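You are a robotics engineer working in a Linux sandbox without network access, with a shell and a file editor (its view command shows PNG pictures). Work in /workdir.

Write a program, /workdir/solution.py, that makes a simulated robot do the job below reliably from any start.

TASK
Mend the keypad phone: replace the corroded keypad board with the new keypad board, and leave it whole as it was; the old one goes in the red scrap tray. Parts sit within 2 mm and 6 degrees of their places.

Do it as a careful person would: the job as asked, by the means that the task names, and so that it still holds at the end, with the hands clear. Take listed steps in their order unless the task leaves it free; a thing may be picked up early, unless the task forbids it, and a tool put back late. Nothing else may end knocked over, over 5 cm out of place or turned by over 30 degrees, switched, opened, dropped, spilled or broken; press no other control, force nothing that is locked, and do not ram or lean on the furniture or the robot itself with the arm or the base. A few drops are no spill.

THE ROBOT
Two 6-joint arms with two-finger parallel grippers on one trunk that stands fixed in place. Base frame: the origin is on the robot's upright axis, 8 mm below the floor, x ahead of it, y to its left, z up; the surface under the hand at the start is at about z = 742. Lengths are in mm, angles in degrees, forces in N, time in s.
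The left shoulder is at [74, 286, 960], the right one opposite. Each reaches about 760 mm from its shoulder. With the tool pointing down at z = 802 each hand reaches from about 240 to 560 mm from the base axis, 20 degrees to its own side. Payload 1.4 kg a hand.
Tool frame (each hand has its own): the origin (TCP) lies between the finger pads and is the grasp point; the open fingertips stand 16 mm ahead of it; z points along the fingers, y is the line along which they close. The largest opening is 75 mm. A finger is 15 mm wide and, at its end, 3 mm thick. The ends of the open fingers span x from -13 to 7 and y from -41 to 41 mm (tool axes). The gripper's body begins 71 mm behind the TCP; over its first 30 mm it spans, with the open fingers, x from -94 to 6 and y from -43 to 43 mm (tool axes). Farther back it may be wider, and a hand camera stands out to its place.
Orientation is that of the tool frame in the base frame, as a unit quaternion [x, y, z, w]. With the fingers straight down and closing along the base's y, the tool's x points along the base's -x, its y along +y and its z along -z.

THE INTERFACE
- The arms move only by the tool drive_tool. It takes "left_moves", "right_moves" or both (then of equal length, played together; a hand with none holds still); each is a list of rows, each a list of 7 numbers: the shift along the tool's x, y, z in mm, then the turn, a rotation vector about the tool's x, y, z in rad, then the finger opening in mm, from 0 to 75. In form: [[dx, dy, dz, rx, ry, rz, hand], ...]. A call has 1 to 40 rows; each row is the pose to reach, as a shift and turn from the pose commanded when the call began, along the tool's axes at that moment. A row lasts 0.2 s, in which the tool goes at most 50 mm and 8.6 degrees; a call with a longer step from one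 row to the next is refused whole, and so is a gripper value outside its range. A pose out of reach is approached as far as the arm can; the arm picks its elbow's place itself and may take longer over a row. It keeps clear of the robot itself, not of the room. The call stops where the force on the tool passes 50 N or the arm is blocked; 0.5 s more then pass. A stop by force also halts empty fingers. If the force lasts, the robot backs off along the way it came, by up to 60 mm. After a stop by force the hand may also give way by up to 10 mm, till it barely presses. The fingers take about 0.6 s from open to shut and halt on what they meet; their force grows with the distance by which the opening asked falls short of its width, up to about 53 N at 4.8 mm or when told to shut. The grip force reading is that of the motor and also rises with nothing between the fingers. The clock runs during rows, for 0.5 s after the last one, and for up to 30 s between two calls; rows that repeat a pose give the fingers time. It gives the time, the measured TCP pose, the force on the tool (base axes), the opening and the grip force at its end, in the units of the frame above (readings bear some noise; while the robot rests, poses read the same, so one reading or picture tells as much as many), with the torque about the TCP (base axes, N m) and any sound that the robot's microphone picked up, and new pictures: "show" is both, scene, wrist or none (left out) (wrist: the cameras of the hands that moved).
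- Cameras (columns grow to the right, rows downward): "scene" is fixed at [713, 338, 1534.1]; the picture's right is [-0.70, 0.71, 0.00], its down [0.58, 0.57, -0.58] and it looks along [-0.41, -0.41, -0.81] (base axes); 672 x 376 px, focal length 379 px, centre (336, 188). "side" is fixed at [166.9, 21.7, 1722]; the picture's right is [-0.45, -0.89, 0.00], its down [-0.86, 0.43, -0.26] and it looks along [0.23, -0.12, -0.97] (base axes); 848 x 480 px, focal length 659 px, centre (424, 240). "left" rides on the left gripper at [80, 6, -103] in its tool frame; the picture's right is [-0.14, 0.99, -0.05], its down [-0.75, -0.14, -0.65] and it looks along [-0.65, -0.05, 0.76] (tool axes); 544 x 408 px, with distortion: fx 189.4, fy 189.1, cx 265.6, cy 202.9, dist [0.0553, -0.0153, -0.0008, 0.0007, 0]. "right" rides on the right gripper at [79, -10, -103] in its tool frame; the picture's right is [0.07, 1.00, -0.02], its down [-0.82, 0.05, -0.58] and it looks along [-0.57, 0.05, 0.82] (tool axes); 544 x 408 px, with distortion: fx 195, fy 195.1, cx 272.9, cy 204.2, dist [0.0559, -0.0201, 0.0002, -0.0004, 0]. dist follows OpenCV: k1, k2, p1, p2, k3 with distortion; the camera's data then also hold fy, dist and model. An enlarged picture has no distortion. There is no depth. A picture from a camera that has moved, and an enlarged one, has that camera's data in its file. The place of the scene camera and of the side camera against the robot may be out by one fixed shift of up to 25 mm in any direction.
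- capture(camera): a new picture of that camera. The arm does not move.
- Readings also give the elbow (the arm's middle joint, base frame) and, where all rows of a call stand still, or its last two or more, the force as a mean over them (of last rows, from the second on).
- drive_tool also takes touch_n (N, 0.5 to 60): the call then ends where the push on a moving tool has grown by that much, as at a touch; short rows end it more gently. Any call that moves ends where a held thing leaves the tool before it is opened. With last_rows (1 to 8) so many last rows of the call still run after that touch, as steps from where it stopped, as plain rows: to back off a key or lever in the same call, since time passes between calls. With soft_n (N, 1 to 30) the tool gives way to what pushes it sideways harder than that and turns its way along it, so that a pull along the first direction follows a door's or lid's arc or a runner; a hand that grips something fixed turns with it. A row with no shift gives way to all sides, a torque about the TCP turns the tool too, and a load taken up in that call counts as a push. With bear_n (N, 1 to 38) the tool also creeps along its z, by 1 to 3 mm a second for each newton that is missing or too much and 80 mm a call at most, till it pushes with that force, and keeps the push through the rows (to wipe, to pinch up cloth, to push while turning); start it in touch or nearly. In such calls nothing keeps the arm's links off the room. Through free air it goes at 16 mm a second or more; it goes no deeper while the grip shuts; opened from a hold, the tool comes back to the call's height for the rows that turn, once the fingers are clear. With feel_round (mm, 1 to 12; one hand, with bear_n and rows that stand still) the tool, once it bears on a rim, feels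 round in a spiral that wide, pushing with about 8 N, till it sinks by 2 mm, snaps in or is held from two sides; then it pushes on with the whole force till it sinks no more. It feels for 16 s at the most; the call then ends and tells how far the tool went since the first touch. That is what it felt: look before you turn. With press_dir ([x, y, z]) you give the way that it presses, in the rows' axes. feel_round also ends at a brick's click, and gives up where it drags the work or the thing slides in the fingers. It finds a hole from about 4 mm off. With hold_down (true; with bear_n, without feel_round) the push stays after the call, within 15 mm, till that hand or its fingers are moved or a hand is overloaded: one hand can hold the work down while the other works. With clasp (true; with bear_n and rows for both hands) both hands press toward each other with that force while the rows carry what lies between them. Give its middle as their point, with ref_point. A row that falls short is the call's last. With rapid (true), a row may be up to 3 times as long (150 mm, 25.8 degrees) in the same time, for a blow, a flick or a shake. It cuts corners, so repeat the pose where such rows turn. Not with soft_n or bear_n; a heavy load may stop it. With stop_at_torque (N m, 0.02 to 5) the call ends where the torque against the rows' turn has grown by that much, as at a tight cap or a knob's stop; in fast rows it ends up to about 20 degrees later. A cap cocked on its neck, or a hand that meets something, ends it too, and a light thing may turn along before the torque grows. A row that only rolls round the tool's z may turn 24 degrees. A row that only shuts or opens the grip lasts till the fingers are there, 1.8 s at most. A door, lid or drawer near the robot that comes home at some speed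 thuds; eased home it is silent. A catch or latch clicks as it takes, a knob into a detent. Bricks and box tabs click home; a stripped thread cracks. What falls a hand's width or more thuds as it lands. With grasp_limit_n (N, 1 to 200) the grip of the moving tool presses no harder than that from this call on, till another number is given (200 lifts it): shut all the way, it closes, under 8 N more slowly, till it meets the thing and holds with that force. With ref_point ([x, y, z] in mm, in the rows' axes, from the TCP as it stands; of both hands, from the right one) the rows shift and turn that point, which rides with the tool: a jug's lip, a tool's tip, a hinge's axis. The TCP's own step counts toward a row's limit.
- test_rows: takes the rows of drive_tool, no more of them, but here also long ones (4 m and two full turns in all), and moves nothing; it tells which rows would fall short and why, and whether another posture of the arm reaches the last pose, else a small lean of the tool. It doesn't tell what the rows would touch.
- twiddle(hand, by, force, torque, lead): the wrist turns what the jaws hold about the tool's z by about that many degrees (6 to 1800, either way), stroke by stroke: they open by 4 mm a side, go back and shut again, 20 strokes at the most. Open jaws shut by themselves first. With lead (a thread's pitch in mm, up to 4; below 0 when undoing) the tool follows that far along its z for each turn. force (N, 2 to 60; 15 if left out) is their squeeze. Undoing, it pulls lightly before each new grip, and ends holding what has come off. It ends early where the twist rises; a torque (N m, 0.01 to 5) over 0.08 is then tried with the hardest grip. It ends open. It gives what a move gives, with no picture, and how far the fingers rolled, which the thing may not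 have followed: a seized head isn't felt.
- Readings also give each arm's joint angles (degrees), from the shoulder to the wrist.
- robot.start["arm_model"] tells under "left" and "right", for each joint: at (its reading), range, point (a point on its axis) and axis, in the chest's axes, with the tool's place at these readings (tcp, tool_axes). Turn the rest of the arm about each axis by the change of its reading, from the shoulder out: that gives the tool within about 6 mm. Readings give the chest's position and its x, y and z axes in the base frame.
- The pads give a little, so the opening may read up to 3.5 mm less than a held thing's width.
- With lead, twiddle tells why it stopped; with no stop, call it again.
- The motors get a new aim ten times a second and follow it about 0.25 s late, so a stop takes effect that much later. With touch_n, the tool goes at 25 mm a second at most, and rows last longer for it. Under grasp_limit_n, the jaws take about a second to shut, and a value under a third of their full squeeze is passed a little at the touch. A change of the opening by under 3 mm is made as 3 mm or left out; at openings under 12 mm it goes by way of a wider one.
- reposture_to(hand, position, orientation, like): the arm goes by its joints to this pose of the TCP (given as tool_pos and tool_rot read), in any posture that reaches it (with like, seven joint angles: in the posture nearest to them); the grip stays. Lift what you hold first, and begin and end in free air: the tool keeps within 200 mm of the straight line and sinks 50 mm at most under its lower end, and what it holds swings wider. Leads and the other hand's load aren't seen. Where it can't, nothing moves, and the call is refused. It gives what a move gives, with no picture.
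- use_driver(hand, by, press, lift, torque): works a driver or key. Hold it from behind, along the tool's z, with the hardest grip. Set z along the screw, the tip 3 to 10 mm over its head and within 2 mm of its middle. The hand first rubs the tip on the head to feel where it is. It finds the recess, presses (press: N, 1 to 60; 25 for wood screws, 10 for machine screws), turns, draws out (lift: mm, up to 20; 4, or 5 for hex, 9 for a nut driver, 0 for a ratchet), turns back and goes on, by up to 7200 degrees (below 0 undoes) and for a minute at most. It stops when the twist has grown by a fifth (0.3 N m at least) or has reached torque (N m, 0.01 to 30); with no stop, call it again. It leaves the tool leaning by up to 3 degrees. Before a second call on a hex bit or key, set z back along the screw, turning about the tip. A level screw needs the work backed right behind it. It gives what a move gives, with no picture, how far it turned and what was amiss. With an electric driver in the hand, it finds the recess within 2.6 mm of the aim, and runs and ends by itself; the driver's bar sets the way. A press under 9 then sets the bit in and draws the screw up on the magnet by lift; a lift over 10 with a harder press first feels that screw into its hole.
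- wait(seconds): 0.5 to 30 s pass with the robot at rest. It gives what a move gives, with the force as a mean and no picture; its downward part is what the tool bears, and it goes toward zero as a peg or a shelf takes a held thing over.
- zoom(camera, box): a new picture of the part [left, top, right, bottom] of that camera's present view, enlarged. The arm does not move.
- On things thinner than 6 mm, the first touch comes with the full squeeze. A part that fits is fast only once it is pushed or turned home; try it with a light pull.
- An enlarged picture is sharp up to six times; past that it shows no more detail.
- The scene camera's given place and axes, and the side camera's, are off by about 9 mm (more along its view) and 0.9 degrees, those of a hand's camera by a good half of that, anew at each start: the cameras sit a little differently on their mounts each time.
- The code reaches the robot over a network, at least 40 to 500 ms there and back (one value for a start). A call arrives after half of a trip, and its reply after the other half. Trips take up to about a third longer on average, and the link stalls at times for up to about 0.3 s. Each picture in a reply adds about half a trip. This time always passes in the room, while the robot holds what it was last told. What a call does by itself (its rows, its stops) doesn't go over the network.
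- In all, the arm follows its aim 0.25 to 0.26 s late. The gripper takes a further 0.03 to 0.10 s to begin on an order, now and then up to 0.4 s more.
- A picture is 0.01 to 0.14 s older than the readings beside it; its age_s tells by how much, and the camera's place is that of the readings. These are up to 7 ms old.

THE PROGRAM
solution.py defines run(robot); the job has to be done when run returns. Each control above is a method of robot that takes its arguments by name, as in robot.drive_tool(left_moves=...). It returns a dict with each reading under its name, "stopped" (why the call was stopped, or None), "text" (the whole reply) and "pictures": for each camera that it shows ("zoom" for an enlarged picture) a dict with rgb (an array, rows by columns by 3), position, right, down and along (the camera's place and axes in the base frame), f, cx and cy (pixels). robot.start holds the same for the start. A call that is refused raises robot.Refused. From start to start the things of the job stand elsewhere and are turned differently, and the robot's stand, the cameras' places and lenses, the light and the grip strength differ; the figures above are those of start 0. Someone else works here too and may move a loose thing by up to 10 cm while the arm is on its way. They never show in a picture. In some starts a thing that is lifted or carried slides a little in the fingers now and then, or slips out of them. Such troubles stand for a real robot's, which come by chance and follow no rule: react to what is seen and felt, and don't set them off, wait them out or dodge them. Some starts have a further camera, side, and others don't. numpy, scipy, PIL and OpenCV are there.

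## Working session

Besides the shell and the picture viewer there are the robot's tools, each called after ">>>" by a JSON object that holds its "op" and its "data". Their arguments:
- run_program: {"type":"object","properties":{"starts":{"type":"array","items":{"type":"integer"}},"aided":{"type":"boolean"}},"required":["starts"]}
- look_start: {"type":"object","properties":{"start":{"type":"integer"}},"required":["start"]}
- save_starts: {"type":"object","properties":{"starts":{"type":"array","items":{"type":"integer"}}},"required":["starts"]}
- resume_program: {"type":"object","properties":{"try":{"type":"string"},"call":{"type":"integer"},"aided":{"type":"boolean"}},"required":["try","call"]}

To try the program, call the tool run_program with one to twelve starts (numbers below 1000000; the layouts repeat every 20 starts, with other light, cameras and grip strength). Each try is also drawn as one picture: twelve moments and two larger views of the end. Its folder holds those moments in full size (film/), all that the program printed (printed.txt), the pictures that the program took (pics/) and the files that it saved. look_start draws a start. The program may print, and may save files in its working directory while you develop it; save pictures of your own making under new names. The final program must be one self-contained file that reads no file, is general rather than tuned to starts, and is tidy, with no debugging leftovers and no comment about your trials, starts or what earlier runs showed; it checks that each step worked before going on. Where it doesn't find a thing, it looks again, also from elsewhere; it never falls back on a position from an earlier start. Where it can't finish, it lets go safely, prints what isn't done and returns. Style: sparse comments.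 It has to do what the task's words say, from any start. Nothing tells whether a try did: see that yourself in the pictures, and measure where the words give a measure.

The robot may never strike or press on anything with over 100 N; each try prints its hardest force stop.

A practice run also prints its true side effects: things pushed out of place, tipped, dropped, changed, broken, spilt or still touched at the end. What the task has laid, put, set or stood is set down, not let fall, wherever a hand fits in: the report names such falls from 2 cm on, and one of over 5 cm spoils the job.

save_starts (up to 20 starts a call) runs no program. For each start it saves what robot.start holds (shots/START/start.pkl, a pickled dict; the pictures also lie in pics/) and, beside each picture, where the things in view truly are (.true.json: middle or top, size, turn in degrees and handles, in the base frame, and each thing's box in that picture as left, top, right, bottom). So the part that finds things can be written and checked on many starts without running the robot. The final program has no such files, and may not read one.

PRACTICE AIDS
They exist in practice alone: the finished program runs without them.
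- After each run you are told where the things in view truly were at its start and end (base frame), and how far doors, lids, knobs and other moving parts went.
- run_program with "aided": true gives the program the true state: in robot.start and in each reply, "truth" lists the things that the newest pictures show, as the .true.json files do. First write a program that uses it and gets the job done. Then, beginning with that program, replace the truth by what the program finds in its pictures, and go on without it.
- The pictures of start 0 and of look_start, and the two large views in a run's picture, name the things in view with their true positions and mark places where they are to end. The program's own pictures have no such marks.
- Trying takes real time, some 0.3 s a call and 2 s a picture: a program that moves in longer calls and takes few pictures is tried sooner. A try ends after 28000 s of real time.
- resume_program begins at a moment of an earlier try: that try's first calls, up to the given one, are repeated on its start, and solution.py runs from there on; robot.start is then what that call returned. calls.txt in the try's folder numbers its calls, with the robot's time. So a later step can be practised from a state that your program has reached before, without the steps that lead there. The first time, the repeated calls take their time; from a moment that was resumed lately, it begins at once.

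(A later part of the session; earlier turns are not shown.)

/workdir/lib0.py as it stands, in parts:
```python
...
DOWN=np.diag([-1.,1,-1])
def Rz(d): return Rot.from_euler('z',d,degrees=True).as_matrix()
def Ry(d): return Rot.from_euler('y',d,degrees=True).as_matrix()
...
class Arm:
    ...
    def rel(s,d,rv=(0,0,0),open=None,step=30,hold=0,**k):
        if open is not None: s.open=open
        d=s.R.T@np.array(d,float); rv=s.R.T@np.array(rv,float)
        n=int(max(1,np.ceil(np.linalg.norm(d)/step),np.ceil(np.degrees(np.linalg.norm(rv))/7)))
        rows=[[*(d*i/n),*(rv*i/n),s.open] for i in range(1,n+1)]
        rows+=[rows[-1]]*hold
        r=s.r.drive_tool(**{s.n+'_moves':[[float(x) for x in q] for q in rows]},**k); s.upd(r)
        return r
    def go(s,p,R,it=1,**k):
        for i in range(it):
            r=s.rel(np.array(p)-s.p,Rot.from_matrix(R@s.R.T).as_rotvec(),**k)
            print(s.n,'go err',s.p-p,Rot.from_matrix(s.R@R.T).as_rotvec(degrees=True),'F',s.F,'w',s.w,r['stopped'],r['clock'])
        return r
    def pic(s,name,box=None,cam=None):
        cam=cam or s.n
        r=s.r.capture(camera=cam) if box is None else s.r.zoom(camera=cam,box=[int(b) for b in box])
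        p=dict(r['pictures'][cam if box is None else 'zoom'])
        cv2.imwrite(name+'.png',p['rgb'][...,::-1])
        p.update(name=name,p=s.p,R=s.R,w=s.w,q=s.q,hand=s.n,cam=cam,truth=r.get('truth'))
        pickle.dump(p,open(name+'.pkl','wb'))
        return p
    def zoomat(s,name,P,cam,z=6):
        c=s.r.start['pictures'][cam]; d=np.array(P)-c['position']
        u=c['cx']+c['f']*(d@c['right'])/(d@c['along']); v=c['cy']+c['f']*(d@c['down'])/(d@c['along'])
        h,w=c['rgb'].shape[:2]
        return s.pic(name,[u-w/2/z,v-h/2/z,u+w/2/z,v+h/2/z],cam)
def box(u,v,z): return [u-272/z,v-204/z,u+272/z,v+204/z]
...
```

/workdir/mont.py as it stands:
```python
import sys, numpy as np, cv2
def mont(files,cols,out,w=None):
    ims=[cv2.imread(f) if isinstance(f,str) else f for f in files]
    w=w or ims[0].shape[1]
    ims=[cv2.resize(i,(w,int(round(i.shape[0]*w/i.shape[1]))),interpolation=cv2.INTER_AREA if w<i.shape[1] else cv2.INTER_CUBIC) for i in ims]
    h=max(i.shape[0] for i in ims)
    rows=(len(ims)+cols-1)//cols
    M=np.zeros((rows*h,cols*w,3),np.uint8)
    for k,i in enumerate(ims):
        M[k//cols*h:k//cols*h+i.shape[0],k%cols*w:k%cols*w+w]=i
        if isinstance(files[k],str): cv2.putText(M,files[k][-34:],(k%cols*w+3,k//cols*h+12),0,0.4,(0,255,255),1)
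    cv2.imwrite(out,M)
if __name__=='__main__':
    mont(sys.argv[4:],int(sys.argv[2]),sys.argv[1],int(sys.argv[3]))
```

>>> {"op": "run_program", "data": {"starts": [0], "aided": true}}

```text
start 0: the program ran to its end; ended at 19 s after 20 calls; force stops 0; side effects: kp cover is still touched; picture: runs/006_start0/film.png
truly, at the start (base frame, mm): new keypad board middle [394.0, -358.0, 752.0], turned 97.0 degrees; grey rubber keypad middle [374.0, -99.0, 772.0], turned -101.0 degrees; small phone display middle [420.0, -108.0, 770.0], turned -101.0 degrees; black back shell middle [398.0, -104.0, 759.0], turned -101.0 degrees; orange front cover middle [398.0, -104.0, 766.0], turned -101.0 degrees; scrap top [499.0, 174.0, 746.0], turned -106.0 degrees; narrow board rest middle [389.0, -360.0, 746.0], turned -90.0 degrees; red scrap tray middle [499.0, 174.0, 755.0], turned -106.0 degrees; leaflet middle [632.0, -152.0, 877.0], turned -102.0 degrees
truly, at the end (base frame, mm): new keypad board middle [394.0, -358.0, 752.0], turned 97.0 degrees; white mid frame middle [397.0, -104.0, 766.0], turned -101.0 degrees; grey rubber keypad middle [374.0, -99.0, 772.0], turned -101.0 degrees; small phone display middle [420.0, -108.0, 770.0], turned -101.0 degrees; gold earpiece middle [448.0, -114.0, 770.0], turned -101.0 degrees; black back shell middle [398.0, -104.0, 759.0], turned -101.0 degrees; orange front cover middle [378.0, -231.0, 817.0], turned -102.0 degrees; corroded keypad board middle [398.0, -104.0, 761.0], turned -101.0 degrees; scrap top [499.0, 174.0, 746.0], turned -106.0 degrees; narrow board rest middle [389.0, -360.0, 746.0], turned -90.0 degrees; leaflet middle [632.0, -152.0, 877.0], turned -102.0 degrees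; red scrap tray middle [499.0, 174.0, 755.0], turned -106.0 degrees
.0]"]
[ 393.9 -108.5  780.5] [ 0.5  0.6 -1.4] 53.8 ['clock: 11.8', "right joints allow a turn about the tool's z of: [80.0, -160.0]"]
[ 393.3 -108.8  780.4] [-1.3 -0.1 -3.2] 53.8 ['clock: 12.5', "right joints allow a turn about the tool's z of: [80.0, -160.0]"]
[ 393.1 -108.7  780.5] [-0.3 -1.1 -4.8] 53.8 ['clock: 13.3', "right joints allow a turn about the tool's z of: [80.0, -160.0]"]
[ 390.2 -110.6  795.4] [ 0.1 -1.  -0.3] 53.5 ['clock: 14.7', "right joints allow a turn about the tool's z of: [80.0, -160.0]", 'heard: pop']
[ 389.1 -111.5  797.1] [ 0.6 -0.1 -2.1] 53.5 ['clock: 15.5', "right joints allow a turn about the tool's z of: [80.0, -160.0]"]
[ 387.1 -112.5  801.9] [ 0.  -0.2 -1.2] 53.8 ['clock: 16.3', "right joints allow a turn about the tool's z of: [80.0, -160.0]"]
[ 386.8 -112.8  807.2] [ 0.   1.2 -1.6] 53.8 ['clock: 17.1', "right joints allow a turn about the tool's z of: [80.0, -160.0]"]
right go err [4.4 1.3 4.7] [-0.17 -0.56 -0.36] F [ 1.8 -0.2 -0.8] w 53.8 None 18.9
....................................................................................................................................................................................................................................................................................................................................................................................................................................................................................................................................................................................................................................................................................................................................................................................................................................................................................................................................................................................................................................................................................................................................................................................................................................................................................................................................................................................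........................................................................................................................................................................
```

```bash
cd /workdir; R=runs/006_start0; head -15 $R/printed.txt | cut -c1-200; python3 mont.py view/a.png 3 660 $R/g.png $R/h.png $R/scene1.png $R/scene2.png $R/side2.png
```

```text
left go err [ 0.1  0.7 -0.5] [0.57 0.23 0.11] F [ 1.6 -1.3  0.8] w 75.0 None 2.0
right go err [-1.5 -0.7  3.6] [ 0.5   0.41 -0.02] F [ 0.6 -0.5 -0.3] w 75.0 None 4.3
right go err [ 1.7 -0.1  1. ] [ 0.3  -0.49  0.09] F [-0.2 -1.4  0.7] w 75.0 None 5.1
right go err [2.8 1.2 0.8] [-0.03 -0.34 -0.02] F [-1.  -0.3  1.5] w 75.0 None 6.3
right go err [0.1 0.1 1.9] [-0.11  0.01 -0.02] F [ 0.7 -0.6  0.7] w 75.0 None 7.5
53.8 21.2 [ 394.4 -108.3  780.3]
[ 394.2 -108.2  780.5] [ 1.  -0.5  1. ] 53.8 ['clock: 11.0', "right joints allow a turn about the tool's z of: [80.0, -160.0]"]
[ 393.9 -108.5  780.5] [ 0.5  0.6 -1.4] 53.8 ['clock: 11.8', "right joints allow a turn about the tool's z of: [80.0, -160.0]"]
[ 393.3 -108.8  780.4] [-1.3 -0.1 -3.2] 53.8 ['clock: 12.5', "right joints allow a turn about the tool's z of: [80.0, -160.0]"]
[ 393.1 -108.7  780.5] [-0.3 -1.1 -4.8] 53.8 ['clock: 13.3', "right joints allow a turn about the tool's z of: [80.0, -160.0]"]
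[ 390.2 -110.6  795.4] [ 0.1 -1.  -0.3] 53.5 ['clock: 14.7', "right joints allow a turn about the tool's z of: [80.0, -160.0]", 'heard: pop']
[ 389.1 -111.5  797.1] [ 0.6 -0.1 -2.1] 53.5 ['clock: 15.5', "right joints allow a turn about the tool's z of: [80.0, -160.0]"]
[ 387.1 -112.5  801.9] [ 0.  -0.2 -1.2] 53.8 ['clock: 16.3', "right joints allow a turn about the tool's z of: [80.0, -160.0]"]
[ 386.8 -112.8  807.2] [ 0.   1.2 -1.6] 53.8 ['clock: 17.1', "right joints allow a turn about the tool's z of: [80.0, -160.0]"]
right go err [4.4 1.3 4.7] [-0.17 -0.56 -0.36] F [ 1.8 -0.2 -0.8] w 53.8 None 18.9
```

View /workdir/view/a.png

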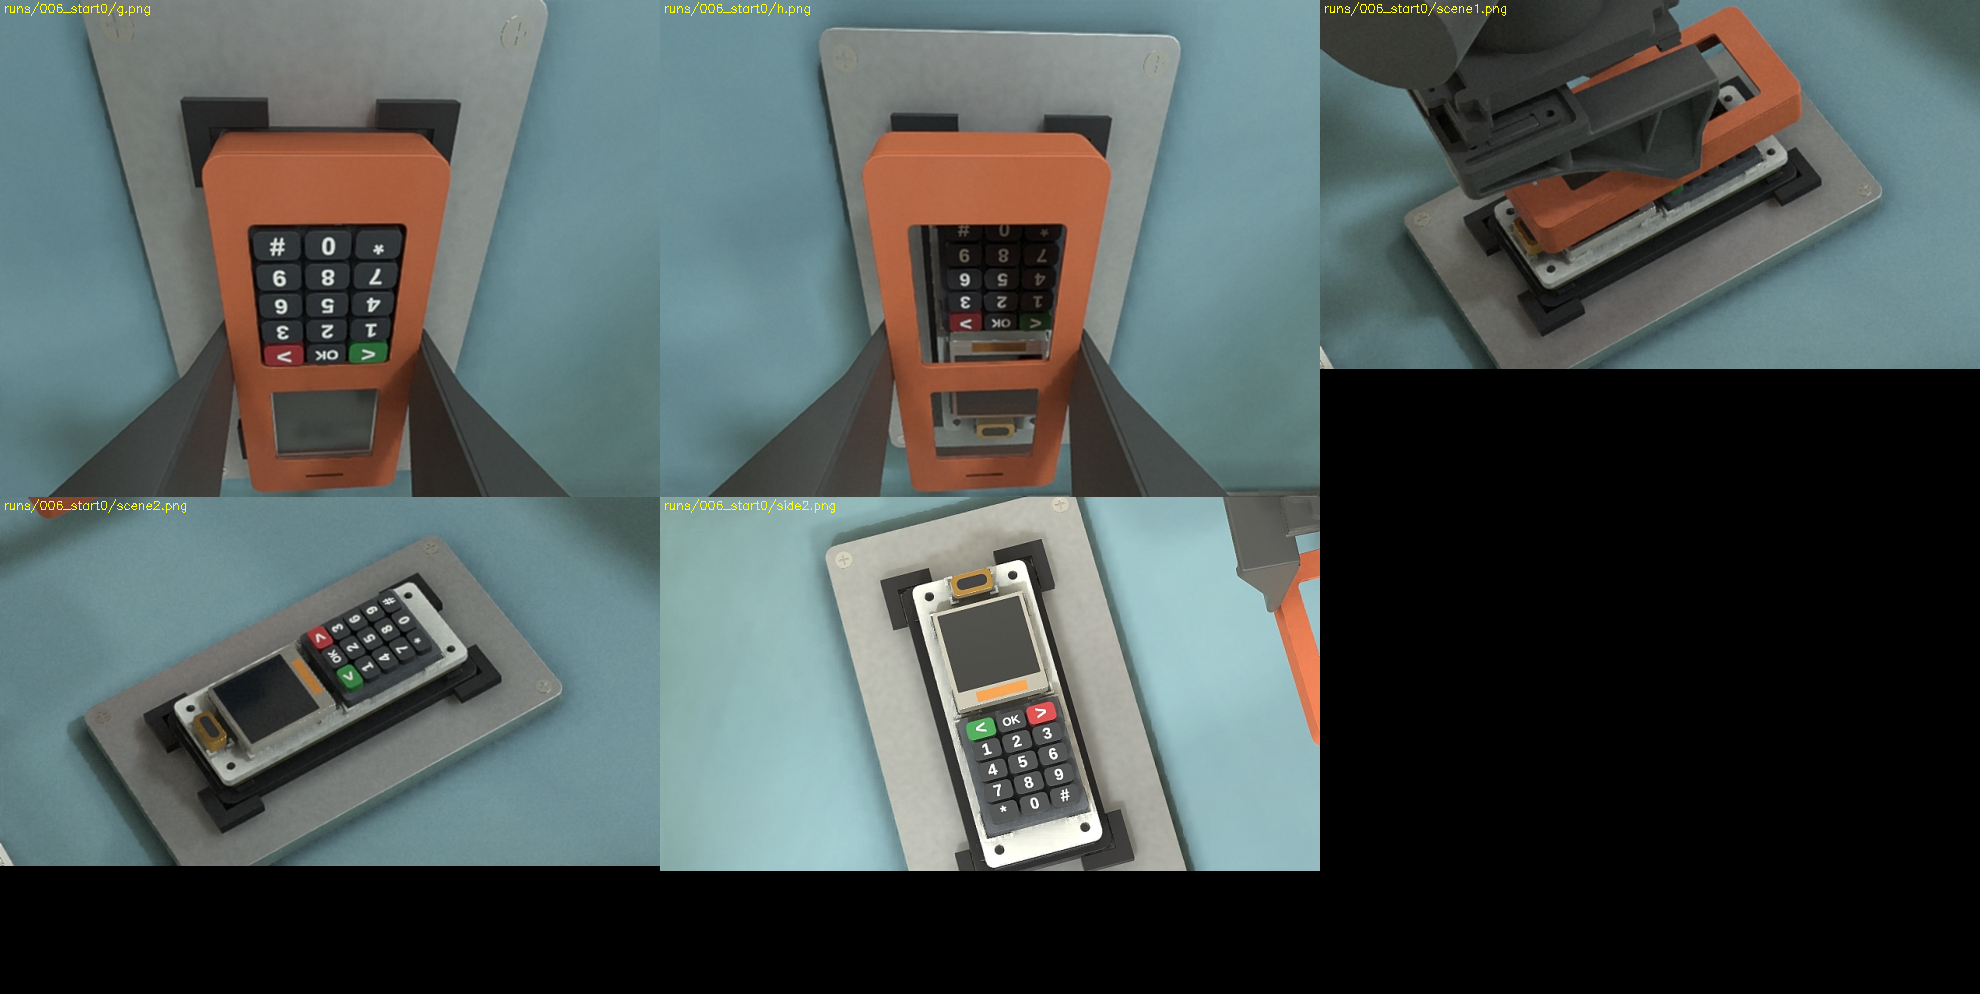

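```bash
cd /workdir; cat >> lib0.py <<'E'
def aim(A,name,P,z):
    c=A.pic('tmp'); d=np.array(P)-c['position']
    u=c['cx']+c['f']*(d@c['right'])/(d@c['along']); v=c['cy']+c['f']*(d@c['down'])/(d@c['along'])
    return A.pic(name,box(np.clip(u,272/z,544-272/z),np.clip(v,204/z,408-204/z),z))
E
cat > e4.py <<'E'
def run(robot):
    c=np.array([398,-104,766.]); RR=Rz(-11)@DOWN
    R=Arm(robot,'right'); L=Arm(robot,'left')
    def views(n):
        R.go(c+[-4,-6,70],RR); R.pic(n+'_a',box(266,150,1.9))
        R.go(c+[50,-16,70],RR); aim(R,n+'_b',c,2)
        R.go(c+[0,0,55],Rz(70)@DOWN); aim(R,n+'_c',c,2.4)
        R.go(c+[0,-90,40],Rz(79)@DOWN); aim(R,n+'_d',c,3); aim(R,n+'_e',c+[-45,8,-4],6)
        R.go(c+[-50,-150,130],RR)
        R.zoomat(n+'_scene',c,'scene',6); R.zoomat(n+'_side',c+[-10,0,0],'side',4)
    def down(p):
        R.go(p+[0,0,35],RR,it=2); R.go(p+[0,0,10],RR,step=10); R.go(p,RR,step=5)
    p=np.array([370,-230,766.])
    R.go(p+[0,0,10],RR,step=10);R.go(p,RR,step=5); R.rel([0,0,0],open=70,hold=2); R.rel([0,0,50])
    R.pic('cover_a',box(266,150,1.9))
    views('frame')
    down(c+[-4,-6,13]); R.pic('fg0',box(272,160,1.8))
    R.rel([0,0,0],open=0,hold=3,grasp_limit_n=15); print('W',R.w,R.last['right_gripper_force'],R.p)
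    R.pic('fg',box(272,160,1.8))
    for i in range(6):
        r=R.rel([0,0,5]); print(R.p,R.F,R.w,r.get('heard'))
    R.pic('fh',box(272,160,1.8))
    p=np.array([400,10,759.])
    R.go(p+[0,0,45],RR); R.go(p+[0,0,10],RR,step=10);R.go(p,RR,step=5); R.rel([0,0,0],open=70,hold=2); R.rel([0,0,50])
    R.pic('frame_t',box(266,150,1.9))
    views('board')
    down(c+[-4,-6,9]); R.pic('bg0',box(272,160,1.8))
    R.rel([0,0,0],open=0,hold=3,grasp_limit_n=15); print('W',R.w,R.last['right_gripper_force'],R.p)
    R.pic('bg',box(272,160,1.8))
    for i in range(6):
        r=R.rel([0,0,5]); print(R.p,R.F,R.w,r.get('heard'))
    r=R.pic('bh',box(272,160,1.8))
    for t in r['truth']: print(t)
    print(' '*1500)
E
cat lib0.py e4.py > solution.py
```

```text
(no output)
```

>>> {"op": "resume_program", "data": {"try": "006_start0", "call": 20, "aided": true}}

```text
start 0: the program crashed; ended at 36 s after 19 calls; force stops 0; side effects: none; picture: runs/007_start0/film.png
truly, at the start (base frame, mm): new keypad board middle [394.0, -358.0, 752.0], turned 97.0 degrees; grey rubber keypad middle [374.0, -99.0, 772.0], turned -101.0 degrees; small phone display middle [420.0, -108.0, 770.0], turned -101.0 degrees; black back shell middle [398.0, -104.0, 759.0], turned -101.0 degrees; orange front cover middle [398.0, -104.0, 766.0], turned -101.0 degrees; scrap top [499.0, 174.0, 746.0], turned -106.0 degrees; narrow board rest middle [389.0, -360.0, 746.0], turned -90.0 degrees; red scrap tray middle [499.0, 174.0, 755.0], turned -106.0 degrees; leaflet middle [632.0, -152.0, 877.0], turned -102.0 degrees
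truly, at the end (base frame, mm): new keypad board middle [394.0, -358.0, 752.0], turned 97.0 degrees; white mid frame middle [397.0, -104.0, 766.0], turned -101.0 degrees; grey rubber keypad middle [374.0, -99.0, 772.0], turned -101.0 degrees; small phone display middle [420.0, -108.0, 770.0], turned -101.0 degrees; gold earpiece middle [448.0, -114.0, 770.0], turned -101.0 degrees; black back shell middle [398.0, -104.0, 759.0], turned -101.0 degrees; orange front cover middle [375.0, -230.0, 752.0], turned -101.0 degrees; corroded keypad board middle [398.0, -104.0, 761.0], turned -101.0 degrees; scrap top [499.0, 174.0, 746.0], turned -106.0 degrees; narrow board rest middle [389.0, -360.0, 746.0], turned -90.0 degrees; red scrap tray middle [499.0, 174.0, 755.0], turned -106.0 degrees; leaflet middle [632.0, -152.0, 877.0], turned -102.0 degrees
right go err [ 3.  -1.3  8.1] [ 0.1  -1.39 -0.14] F [0.  0.2 1.3] w 53.8 None 21.0
right go err [-0.8 -0.1 -0.1] [-0.09  0.24  0.09] F [-0.1 -0.3  1.3] w 53.8 None 22.4
right go err [-1.7  0.8  7.5] [ 0.63 -0.64  1.02] F [-3.9 -0.8  0.2] w 69.7 None 26.5
right go err [-1.5  3.2  2. ] [ 0.22 -0.14 -0.71] F [-5.6 -1.9 -0.4] w 69.7 None 27.6
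right go err [ 1.5 -2.6 -6. ] [-0.72  1.03 -0.36] F [ 3.8  2.6 -0.9] w 69.7 None 30.9
right go err [-0.1  2.6 -0.7] [ 0.06 -0.25  0.13] F [ 2.4  1.8 -0.6] w 69.7 None 32.4
right go err [ 2.9 -2.1  1.4] [-0.04 -0.46  1.02] F [-1.   0.1 -0.2] w 69.7 None 36.4
Traceback (most recent call last):
  File "solution.py", line 63, in run
    views('frame')
    ~~~~~^^^^^^^^^
  File "solution.py", line 57, in views
    R.zoomat(n+'_scene',c,'scene',6); R.zoomat(n+'_side',c+[-10,0,0],'side',4)
    ~~~~~~~~^^^^^^^^^^^^^^^^^^^^^^^^
  File "solution.py", line 38, in zoomat
    c=s.r.start['pictures'][cam]; d=np.array(P)-c['position']
      ~~~~~~~~~~~~~~~~~~~~~^^^^^
KeyError: 'scene'
```

```bash
cd /workdir; R=$(ls -d runs/007*); grep -v 'go err' $R/printed.txt | cut -c1-200; python3 mont.py view/a.png 4 500 $R/frame_[a-e].png $R/fg.png $R/fh.png $R/frame_t.png $R/board_[a-e].png $R/board_side.png $R/bg.png $R/bh.png
```

```text
Traceback (most recent call last):
  File "solution.py", line 63, in run
    views('frame')
    ~~~~~^^^^^^^^^
  File "solution.py", line 57, in views
    R.zoomat(n+'_scene',c,'scene',6); R.zoomat(n+'_side',c+[-10,0,0],'side',4)
    ~~~~~~~~^^^^^^^^^^^^^^^^^^^^^^^^
  File "solution.py", line 38, in zoomat
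    c=s.r.start['pictures'][cam]; d=np.array(P)-c['position']
      ~~~~~~~~~~~~~~~~~~~~~^^^^^
KeyError: 'scene'[ WARN:0@0.027] global loadsave.cpp:275 findDecoder imread_('runs/007_start0/fg.png'): can't open/read file: check file path/integrity
[ WARN:0@0.028] global loadsave.cpp:275 findDecoder imread_('runs/007_start0/fh.png'): can't open/read file: check file path/integrity
[ WARN:0@0.028] global loadsave.cpp:275 findDecoder imread_('runs/007_start0/frame_t.png'): can't open/read file: check file path/integrity
[ WARN:0@0.028] global loadsave.cpp:275 findDecoder imread_('runs/007_start0/board_[a-e].png'): can't open/read file: check file path/integrity
[ WARN:0@0.028] global loadsave.cpp:275 findDecoder imread_('runs/007_start0/board_side.png'): can't open/read file: check file path/integrity
[ WARN:0@0.028] global loadsave.cpp:275 findDecoder imread_('runs/007_start0/bg.png'): can't open/read file: check file path/integrity
[ WARN:0@0.028] global loadsave.cpp:275 findDecoder imread_('runs/007_start0/bh.png'): can't open/read file: check file path/integrity
Traceback (most recent call last):
  File "/workdir/mont.py", line 14, in <module>
    mont(sys.argv[4:],int(sys.argv[2]),sys.argv[1],int(sys.argv[3]))
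    ~~~~^^^^^^^^^^^^^^^^^^^^^^^^^^^^^^^^^^^^^^^^^^^^^^^^^^^^^^^^^^^^
  File "/workdir/mont.py", line 5, in mont
    ims=[cv2.resize(i,(w,int(round(i.shape[0]*w/i.shape[1]))),interpolation=cv2.INTER_AREA if w<i.shape[1] else cv2.INTER_CUBIC) for i in ims]
                                   ^^^^^^^
AttributeError: 'NoneType' object has no attribute 'shape'
```

View /workdir/view/a.png

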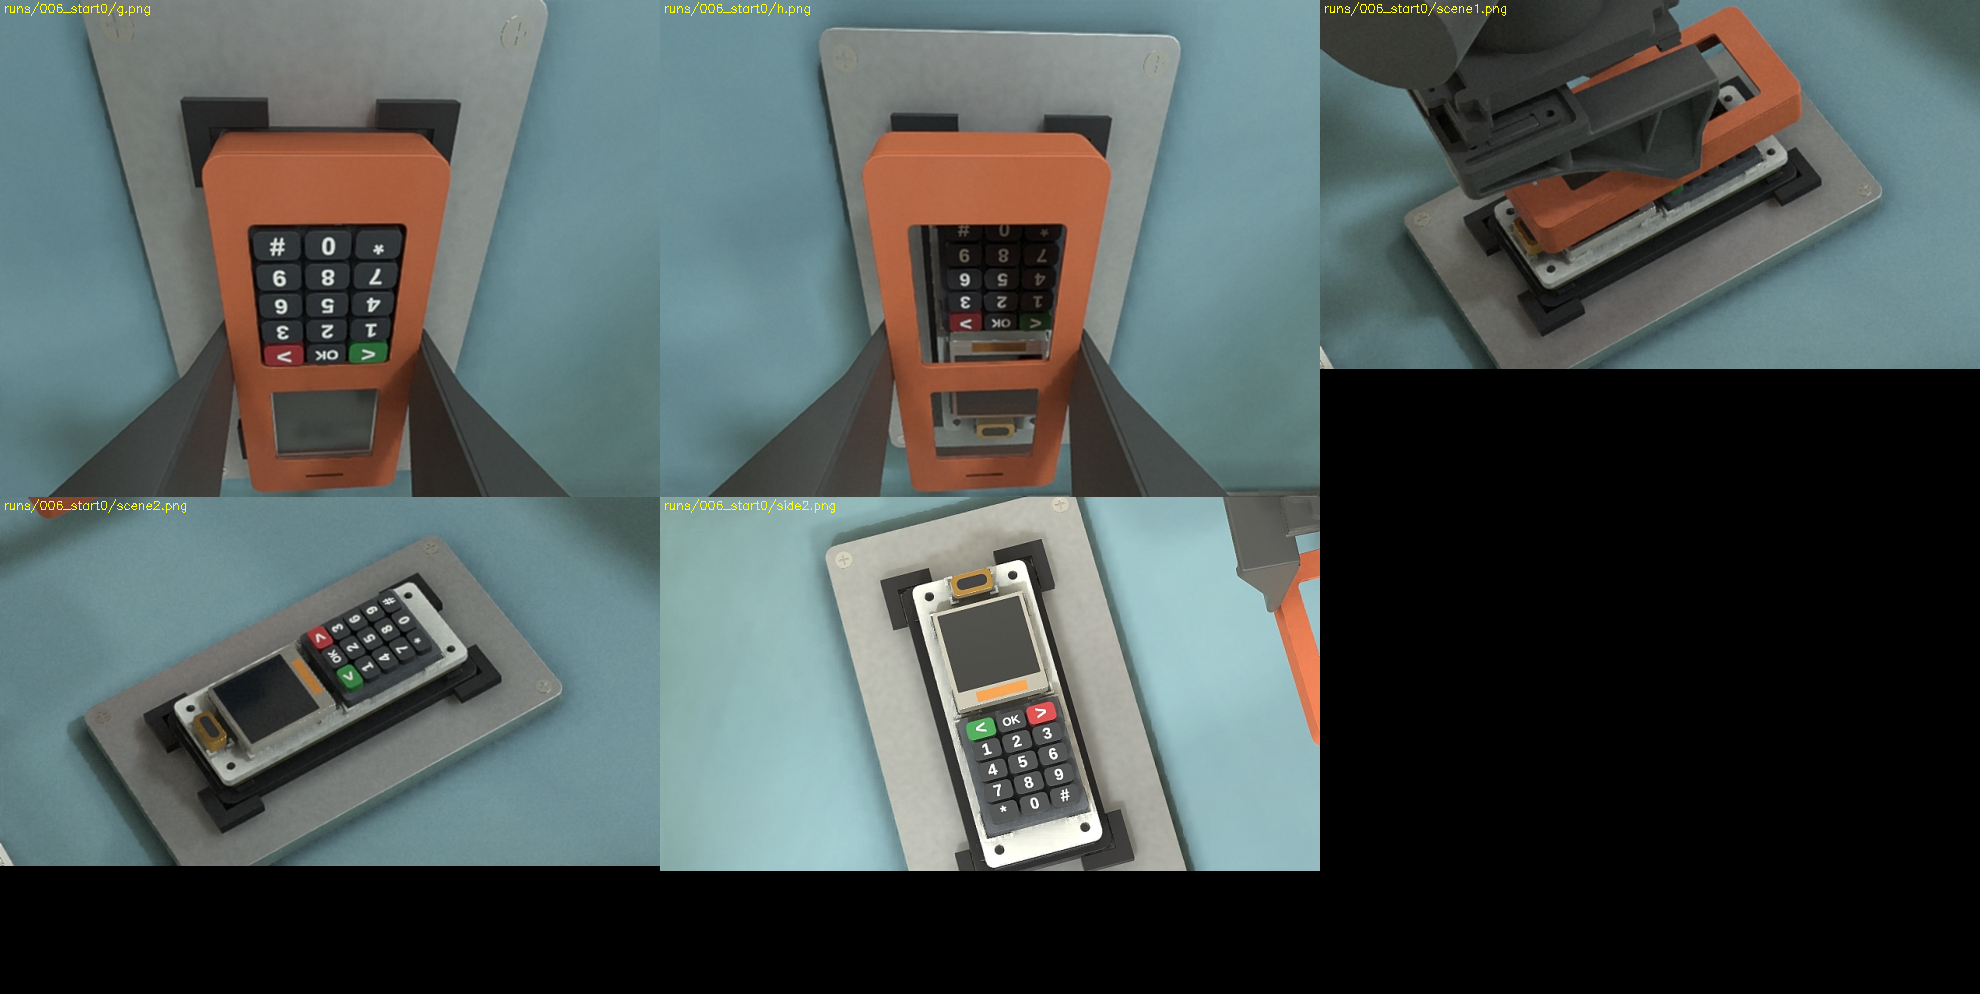

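```bash
cd /workdir; sed -i "s/c=s.r.start\['pictures'\]\[cam\];/c=s.r.capture(camera=cam)['pictures'][cam];/" lib0.py; cat lib0.py e4.py > solution.py
```

```text
(no output)
```

>>> {"op": "resume_program", "data": {"try": "006_start0", "call": 20, "aided": true}}

```text
start 0: the program ran to its end; ended at 86 s after 75 calls; force stops 0; side effects: kp board old is still touched; picture: runs/008_start0/film.png
truly, at the start (base frame, mm): new keypad board middle [394.0, -358.0, 752.0], turned 97.0 degrees; grey rubber keypad middle [374.0, -99.0, 772.0], turned -101.0 degrees; small phone display middle [420.0, -108.0, 770.0], turned -101.0 degrees; black back shell middle [398.0, -104.0, 759.0], turned -101.0 degrees; orange front cover middle [398.0, -104.0, 766.0], turned -101.0 degrees; scrap top [499.0, 174.0, 746.0], turned -106.0 degrees; narrow board rest middle [389.0, -360.0, 746.0], turned -90.0 degrees; red scrap tray middle [499.0, 174.0, 755.0], turned -106.0 degrees; leaflet middle [632.0, -152.0, 877.0], turned -102.0 degrees
truly, at the end (base frame, mm): new keypad board middle [394.0, -358.0, 752.0], turned 97.0 degrees; white mid frame middle [401.0, 15.0, 745.0], turned -102.0 degrees; grey rubber keypad middle [377.0, 19.0, 751.0], turned -102.0 degrees; small phone display middle [423.0, 11.0, 749.0], turned -102.0 degrees; gold earpiece middle [451.0, 4.0, 749.0], turned -102.0 degrees; black back shell middle [398.0, -104.0, 759.0], turned -101.0 degrees; orange front cover middle [375.0, -230.0, 752.0], turned -101.0 degrees; corroded keypad board middle [390.0, -108.0, 776.0], turned -101.0 degrees; scrap top [499.0, 174.0, 746.0], turned -106.0 degrees; leaflet middle [632.0, -152.0, 877.0], turned -102.0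 degrees; narrow board rest middle [389.0, -360.0, 746.0], turned -90.0 degrees; red scrap tray middle [499.0, 174.0, 755.0], turned -106.0 degrees; coiled cable middle [470.0, 638.0, 913.0]
name': 'orange front cover', 'centre': [375.0, -230.0, 752.0], 'size': [53.0, 121.0, 19.0], 'yaw': -101.0, 'tilt': 0, 'foot_top_z': [742.0, 762.0]}
{'name': 'corroded keypad board', 'centre': [390.0, -108.0, 776.0], 'size': [43.0, 111.0, 3.0], 'yaw': -101.0, 'tilt': 2, 'foot_top_z': [772.0, 780.0]}
{'name': 'scrap', 'top': [499.0, 174.0, 746.0], 'size': [92.0, 151.0], 'yaw': -106.0}
{'name': 'leaflet', 'centre': [632.0, -152.0, 877.0], 'size': [424.0, 195.0, 268.0], 'yaw': -102.0, 'tilt': 0, 'foot_top_z': [743.0, 1011.0]}
{'name': 'narrow board rest', 'centre': [389.0, -360.0, 746.0], 'size': [31.0, 112.0, 7.0], 'yaw': -90.0, 'tilt': 0, 'foot_top_z': [742.0, 750.0]}
{'name': 'red scrap tray', 'centre': [499.0, 174.0, 755.0], 'size': [98.0, 157.0, 25.0], 'yaw': -106.0, 'tilt': 0, 'foot_top_z': [743.0, 767.0]}
{'name': 'coiled cable', 'centre': [470.0, 638.0, 913.0], 'corners': [[462.0, 682.0, 908.0], [423.0, 655.0, 908.0], [507.0, 593.0, 914.0], [524.0, 613.0, 914.0]], 'top_z': 921.0}
```

```bash
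cd /workdir; rm view/a.png; R=$(ls -d runs/008*); grep -v 'go err' $R/printed.txt | cut -c1-200; python3 mont.py view/a.png 4 500 $R/frame_[a-e].png $R/fg.png $R/fh.png $R/frame_t.png $R/board_[a-e].png $R/board_side.png $R/bg.png $R/bh.png
```

```text
W 45.4 11.7 [ 395.  -109.1  776.8]
[ 394.7 -109.3  776.8] [-1.4  0.   0.7] 45.4 None
[ 394.1 -109.1  776.7] [ 0.5  0.  -1.5] 45.4 None
[ 394.4 -109.1  779.2] [ 0.4  0.1 -1.4] 45.4 None
[ 390.8 -111.1  784.6] [ 0.7 -0.1 -1.4] 45.4 None
[ 388.8 -111.6  789.1] [ 1.8  0.4 -2.1] 45.4 None
[ 388.6 -111.6  794.3] [ 0.3  0.4 -1.3] 45.4 None
W 48.2 9.2 [ 392.8 -110.6  773.6]
[ 392.9 -110.9  773.6] [-0.7  0.4  0. ] 47.9 None
[ 392.5 -111.   773.8] [ 0.5  1.5 -1.5] 47.9 None
[ 393.4 -110.   775.5] [ 0.2  0.4 -2. ] 45.4 None
[ 393.4 -109.5  780.3] [ 0.3 -0.1 -1.3] 43.1 None
[ 390.2 -111.3  785.9] [-0.5 -0.1 -1.5] 43.1 None
[ 387.5 -112.5  790.6] [ 1.4  0.6 -1.1] 43.1 None
{'name': 'new keypad board', 'centre': [394.0, -358.0, 752.0], 'size': [43.0, 111.0, 3.0], 'yaw': 97.0, 'tilt': 0, 'foot_top_z': [750.0, 753.0]}
{'name': 'white mid frame', 'centre': [401.0, 15.0, 745.0], 'size': [45.0, 115.0, 6.0], 'yaw': -102.0, 'tilt': 0, 'foot_top_z': [743.0, 748.0]}
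{'name': 'grey rubber keypad', 'centre': [377.0, 19.0, 751.0], 'size': [40.0, 45.0, 10.0], 'yaw': -102.0, 'tilt': 0, 'foot_top_z': [746.0, 756.0]}
{'name': 'small phone display', 'centre': [423.0, 11.0, 749.0], 'size': [36.0, 40.0, 6.0], 'yaw': -102.0, 'tilt': 0, 'foot_top_z': [746.0, 752.0]}
{'name': 'gold earpiece', 'centre': [451.0, 4.0, 749.0], 'size': [16.0, 8.0, 6.0], 'yaw': -102.0, 'tilt': 0, 'foot_top_z': [746.0, 752.0]}
{'name': 'black back shell', 'centre': [398.0, -104.0, 759.0], 'size': [53.0, 121.0, 18.0], 'yaw': -101.0, 'tilt': 0, 'foot_top_z': [751.0, 768.0]}
{'name': 'orange front cover', 'centre': [375.0, -230.0, 752.0], 'size': [53.0, 121.0, 19.0], 'yaw': -101.0, 'tilt': 0, 'foot_top_z': [742.0, 762.0]}
{'name': 'corroded keypad board', 'centre': [390.0, -108.0, 776.0], 'size': [43.0, 111.0, 3.0], 'yaw': -101.0, 'tilt': 2, 'foot_top_z': [772.0, 780.0]}
{'name': 'scrap', 'top': [499.0, 174.0, 746.0], 'size': [92.0, 151.0], 'yaw': -106.0}
{'name': 'leaflet', 'centre': [632.0, -152.0, 877.0], 'size': [424.0, 195.0, 268.0], 'yaw': -102.0, 'tilt': 0, 'foot_top_z': [743.0, 1011.0]}
{'name': 'narrow board rest', 'centre': [389.0, -360.0, 746.0], 'size': [31.0, 112.0, 7.0], 'yaw': -90.0, 'tilt': 0, 'foot_top_z': [742.0, 750.0]}
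{'name': 'red scrap tray', 'centre': [499.0, 174.0, 755.0], 'size': [98.0, 157.0, 25.0], 'yaw': -106.0, 'tilt': 0, 'foot_top_z': [743.0, 767.0]}
{'name': 'coiled cable', 'centre': [470.0, 638.0, 913.0], 'corners': [[462.0, 682.0, 908.0], [423.0, 655.0, 908.0], [507.0, 593.0, 914.0], [524.0, 613.0, 914.0]], 'top_z': 921.0}
                                                                                                                                                                                                        
```

View /workdir/view/a.png

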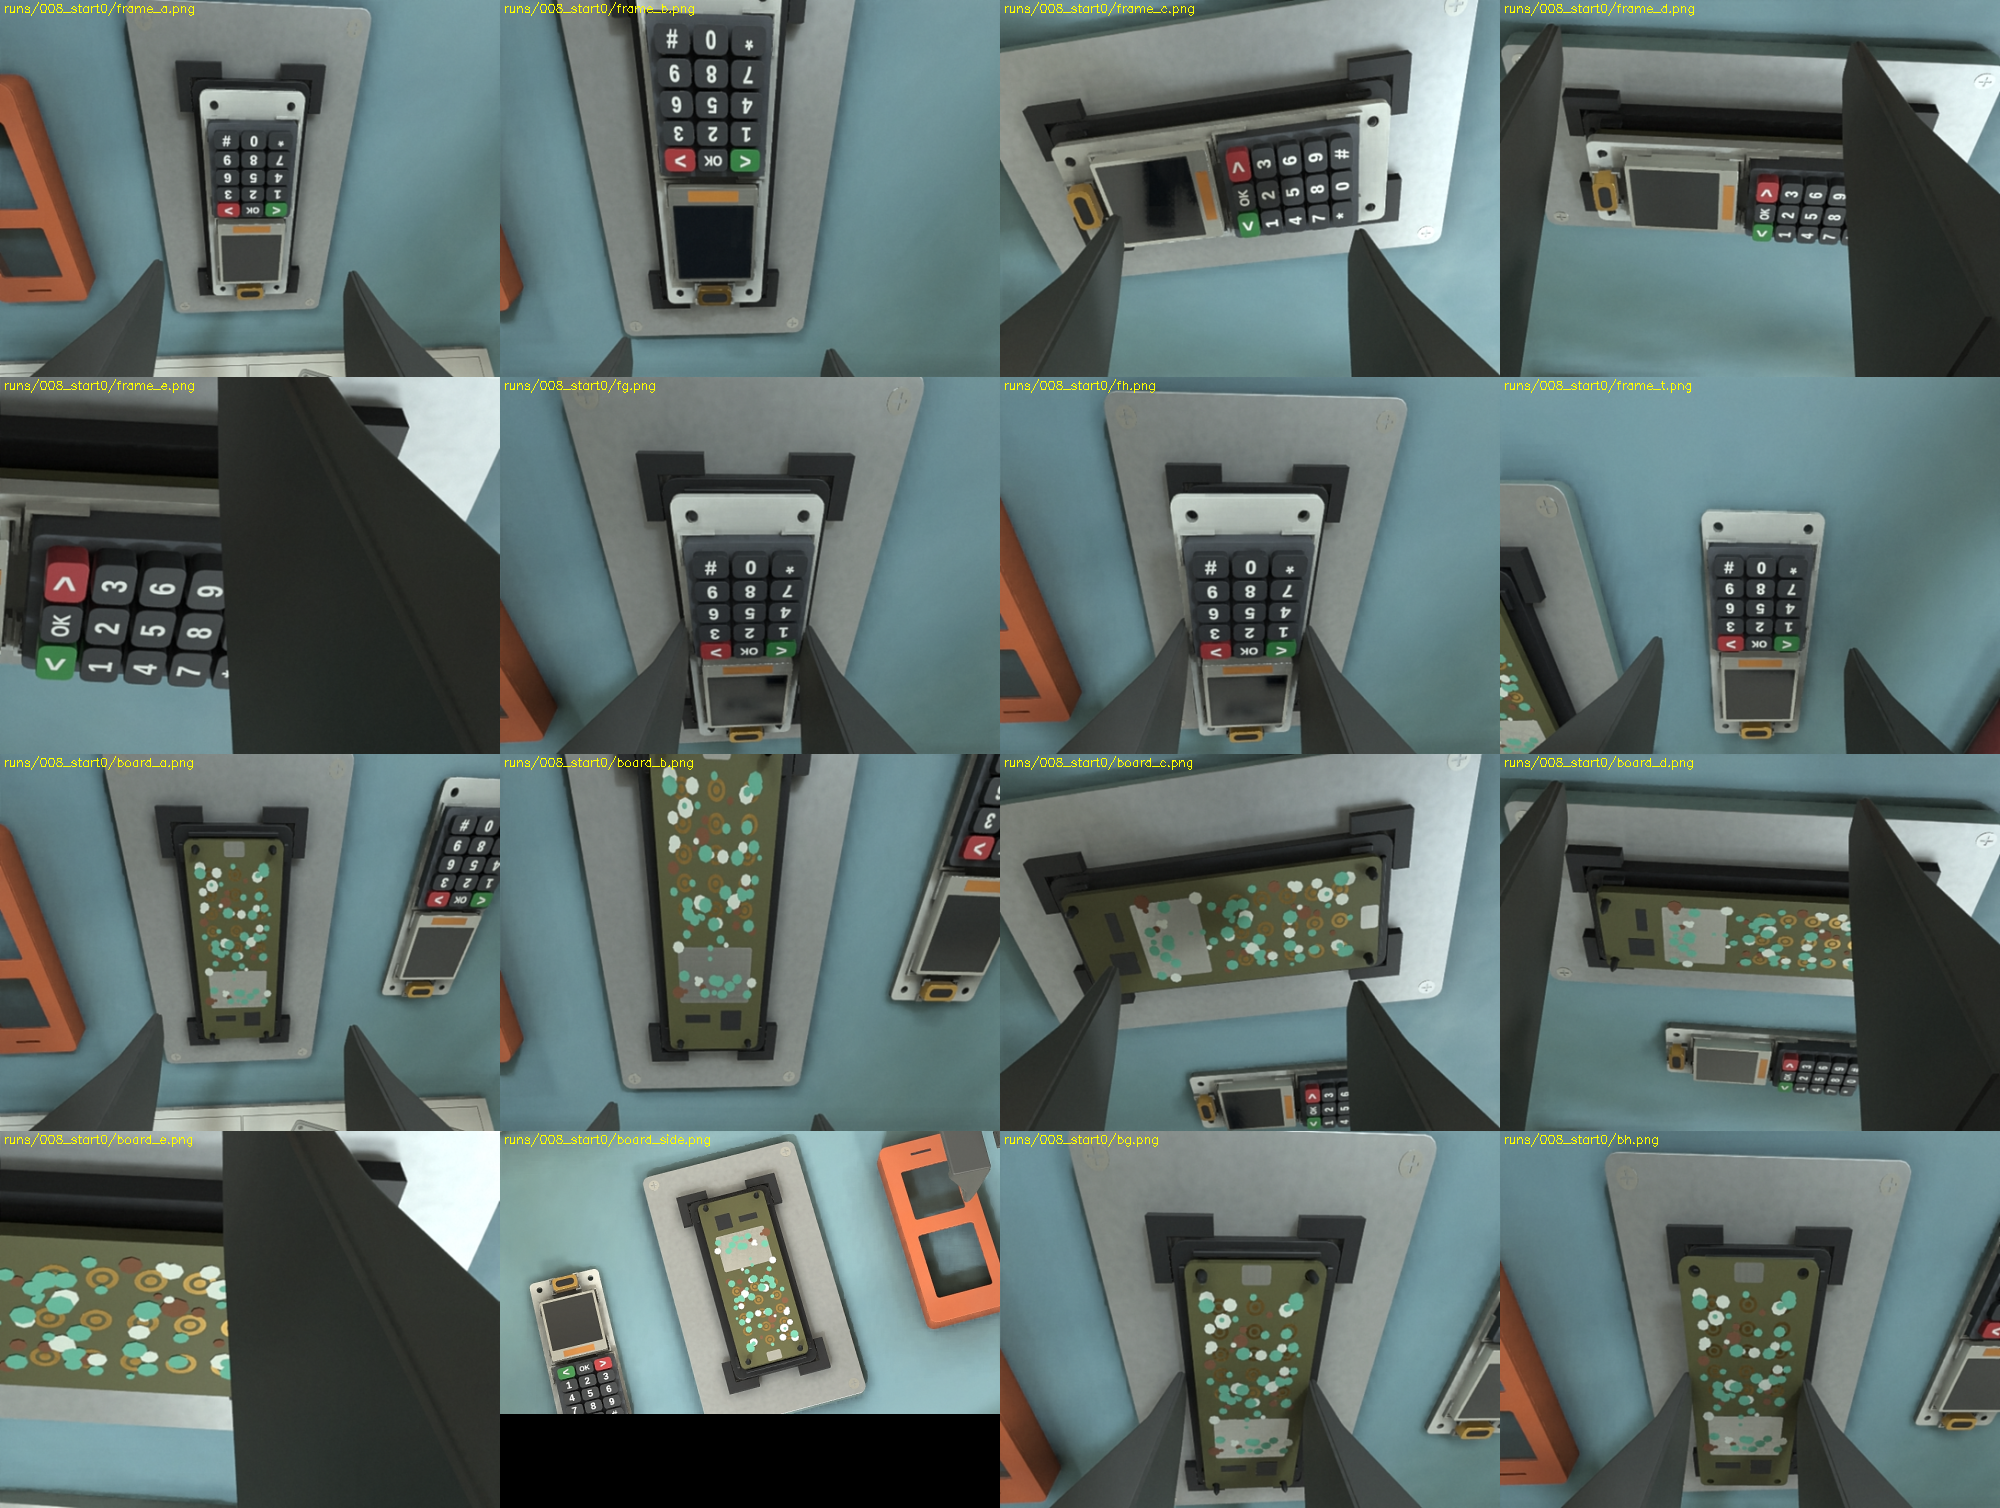

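```bash
cd /workdir; tail -2 runs/008_start0/calls.txt; cat > e5.py <<'E'
def run(robot):
    c=np.array([398,-104,762.]); RR=Rz(-11)@DOWN
    R=Arm(robot,'right'); L=Arm(robot,'left')
    p=np.array([400,85,759.])
    R.rel([0,0,40])
    R.go(p+[0,0,60],RR); R.go(p+[0,0,10],RR,step=10);R.go(p,RR,step=5); R.rel([0,0,0],open=75,hold=2); R.rel([0,0,50])
    n='shell'
    R.go(c+[-4,-6,70],RR); R.pic(n+'_a',box(266,140,1.9))
    R.go(c+[-4,-6,30],RR); R.pic(n+'_a2',box(266,140,1.8)); R.pic(n+'_a3',box(266,100,5))
    R.go(c+[50,-16,70],RR); aim(R,n+'_b',c,2)
    R.go(c+[0,0,55],Rz(70)@DOWN); aim(R,n+'_c',c,2.2)
    R.go(c+[-60,-60,35],Rz(79)@DOWN); aim(R,n+'_d',c,2); aim(R,n+'_e',c+[-50,8,-4],6)
    R.go(c+[-50,-150,130],RR)
    R.zoomat(n+'_scene',c,'scene',6); R.zoomat(n+'_side',c+[-10,0,0],'side',4)
    b=np.array([394,-358,752.])
    R.go(b+[0,0,70],Rz(7)@DOWN); R.pic('nb_a',box(266,150,1.9))
    R.go(b+[40,5,50],Rz(7)@DOWN); aim(R,'nb_b',b,2)
    R.go(b+[0,0,50],Rz(97)@DOWN); aim(R,'nb_c',b,2.4)
    R.go(b+[0,0,50],Rz(-83)@DOWN); aim(R,'nb_d',b,2.4)
    R.go([350,-110,850],DOWN,it=2)
    R.zoomat('fing_scene',R.p,'scene',6)
    L.go([350,10,870],Rz(-90)@Ry(-30)@DOWN,it=2)
    aim(L,'fing_l',R.p+[0,37,0],3); aim(L,'fing_l2',R.p+[0,37,-10],6)
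    print(' '*1500)
E
cat lib0.py e5.py > solution.py
```

```text
94 86.0 s drive_tool
95 86.1 s zoom
```

>>> {"op": "resume_program", "data": {"try": "008_start0", "call": 94, "aided": true}}

```text
start 0: the program ran to its end; ended at 130 s after 48 calls; force stops 0; side effects: none; picture: runs/009_start0/film.png
truly, at the start (base frame, mm): new keypad board middle [394.0, -358.0, 752.0], turned 97.0 degrees; grey rubber keypad middle [374.0, -99.0, 772.0], turned -101.0 degrees; small phone display middle [420.0, -108.0, 770.0], turned -101.0 degrees; black back shell middle [398.0, -104.0, 759.0], turned -101.0 degrees; orange front cover middle [398.0, -104.0, 766.0], turned -101.0 degrees; scrap top [499.0, 174.0, 746.0], turned -106.0 degrees; narrow board rest middle [389.0, -360.0, 746.0], turned -90.0 degrees; red scrap tray middle [499.0, 174.0, 755.0], turned -106.0 degrees; leaflet middle [632.0, -152.0, 877.0], turned -102.0 degrees
truly, at the end (base frame, mm): new keypad board middle [394.0, -358.0, 752.0], turned 97.0 degrees; white mid frame middle [395.0, -5.0, 745.0], turned -88.0 degrees; grey rubber keypad middle [371.0, -6.0, 751.0], turned -88.0 degrees; small phone display middle [418.0, -4.0, 749.0], turned -88.0 degrees; gold earpiece middle [447.0, -3.0, 749.0], turned -88.0 degrees; black back shell middle [398.0, -104.0, 759.0], turned -101.0 degrees; orange front cover middle [375.0, -230.0, 752.0], turned -101.0 degrees; corroded keypad board middle [417.0, 91.0, 744.0], turned -102.0 degrees; scrap top [499.0, 175.0, 746.0], turned -106.0 degrees; red scrap tray middle [499.0, 175.0, 755.0], turned -106.0 degrees; narrow board rest middle [389.0, -360.0, 746.0], turned -90.0 degrees; leaflet middle [632.0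, -152.0, 877.0], turned -102.0 degrees
.39  0.09] F [-4.4 -1.4 -0.4] w 75.0 None 99.8
right go err [ 2.3 -3.9 -7.6] [-0.69  0.78 -0.52] F [ 4.1  3.4 -1.5] w 75.0 None 103.1
right go err [0.6 3.7 1.4] [ 0.2  -0.43  0.45] F [ 1.9  1.7 -1. ] w 75.0 None 104.6
right go err [-2.6 -3.3 -4.2] [-0.4   0.61  0.9 ] F [ 0.5  0.5 -0.5] w 75.0 None 108.4
right go err [-4.3  1.9  9.1] [ 0.25 -0.33 -0.69] F [-2.5 -0.3  0.5] w 75.0 None 110.5
right go err [ 1.4 -2.5  0.7] [ 0.14 -0.34  0.22] F [-3.7  0.7 -0.4] w 75.0 None 111.8
right go err [ 3.7  2.  -6.9] [ 0.37  0.59 -0.51] F [ 2.5  0.5 -0.7] w 75.0 None 115.2
right go err [ 0.4  1.8 -0.5] [ 0.02 -0.32  1.11] F [ 1.2  0.2 -0.1] w 75.0 None 121.3
right go err [ 1.8 -1.1  5. ] [ 0.46 -0.8  -1.49] F [-3.4 -2.4 -0.5] w 75.0 None 124.6
right go err [ 1.  -0.2  0.6] [-0.23  0.46  0.11] F [-1.6  0.   0.3] w 75.0 None 125.3
left go err [-1.8  3.6  3.1] [-0.1  -0.09  0.61] F [-3.4  3.2 -1.1] w 75.0 None 129.1
left go err [ 1.  -2.1  0.2] [ 0.   -0.4  -0.23] F [-3.8  2.7 -0.1] w 75.0 None 129.9
```

```bash
cd /workdir; rm view/a.png; R=$(ls -d runs/009*); python3 mont.py view/a.png 4 500 $R/shell_*.png $R/nb_*.png $R/fing*.png
```

```text
(no output)
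```

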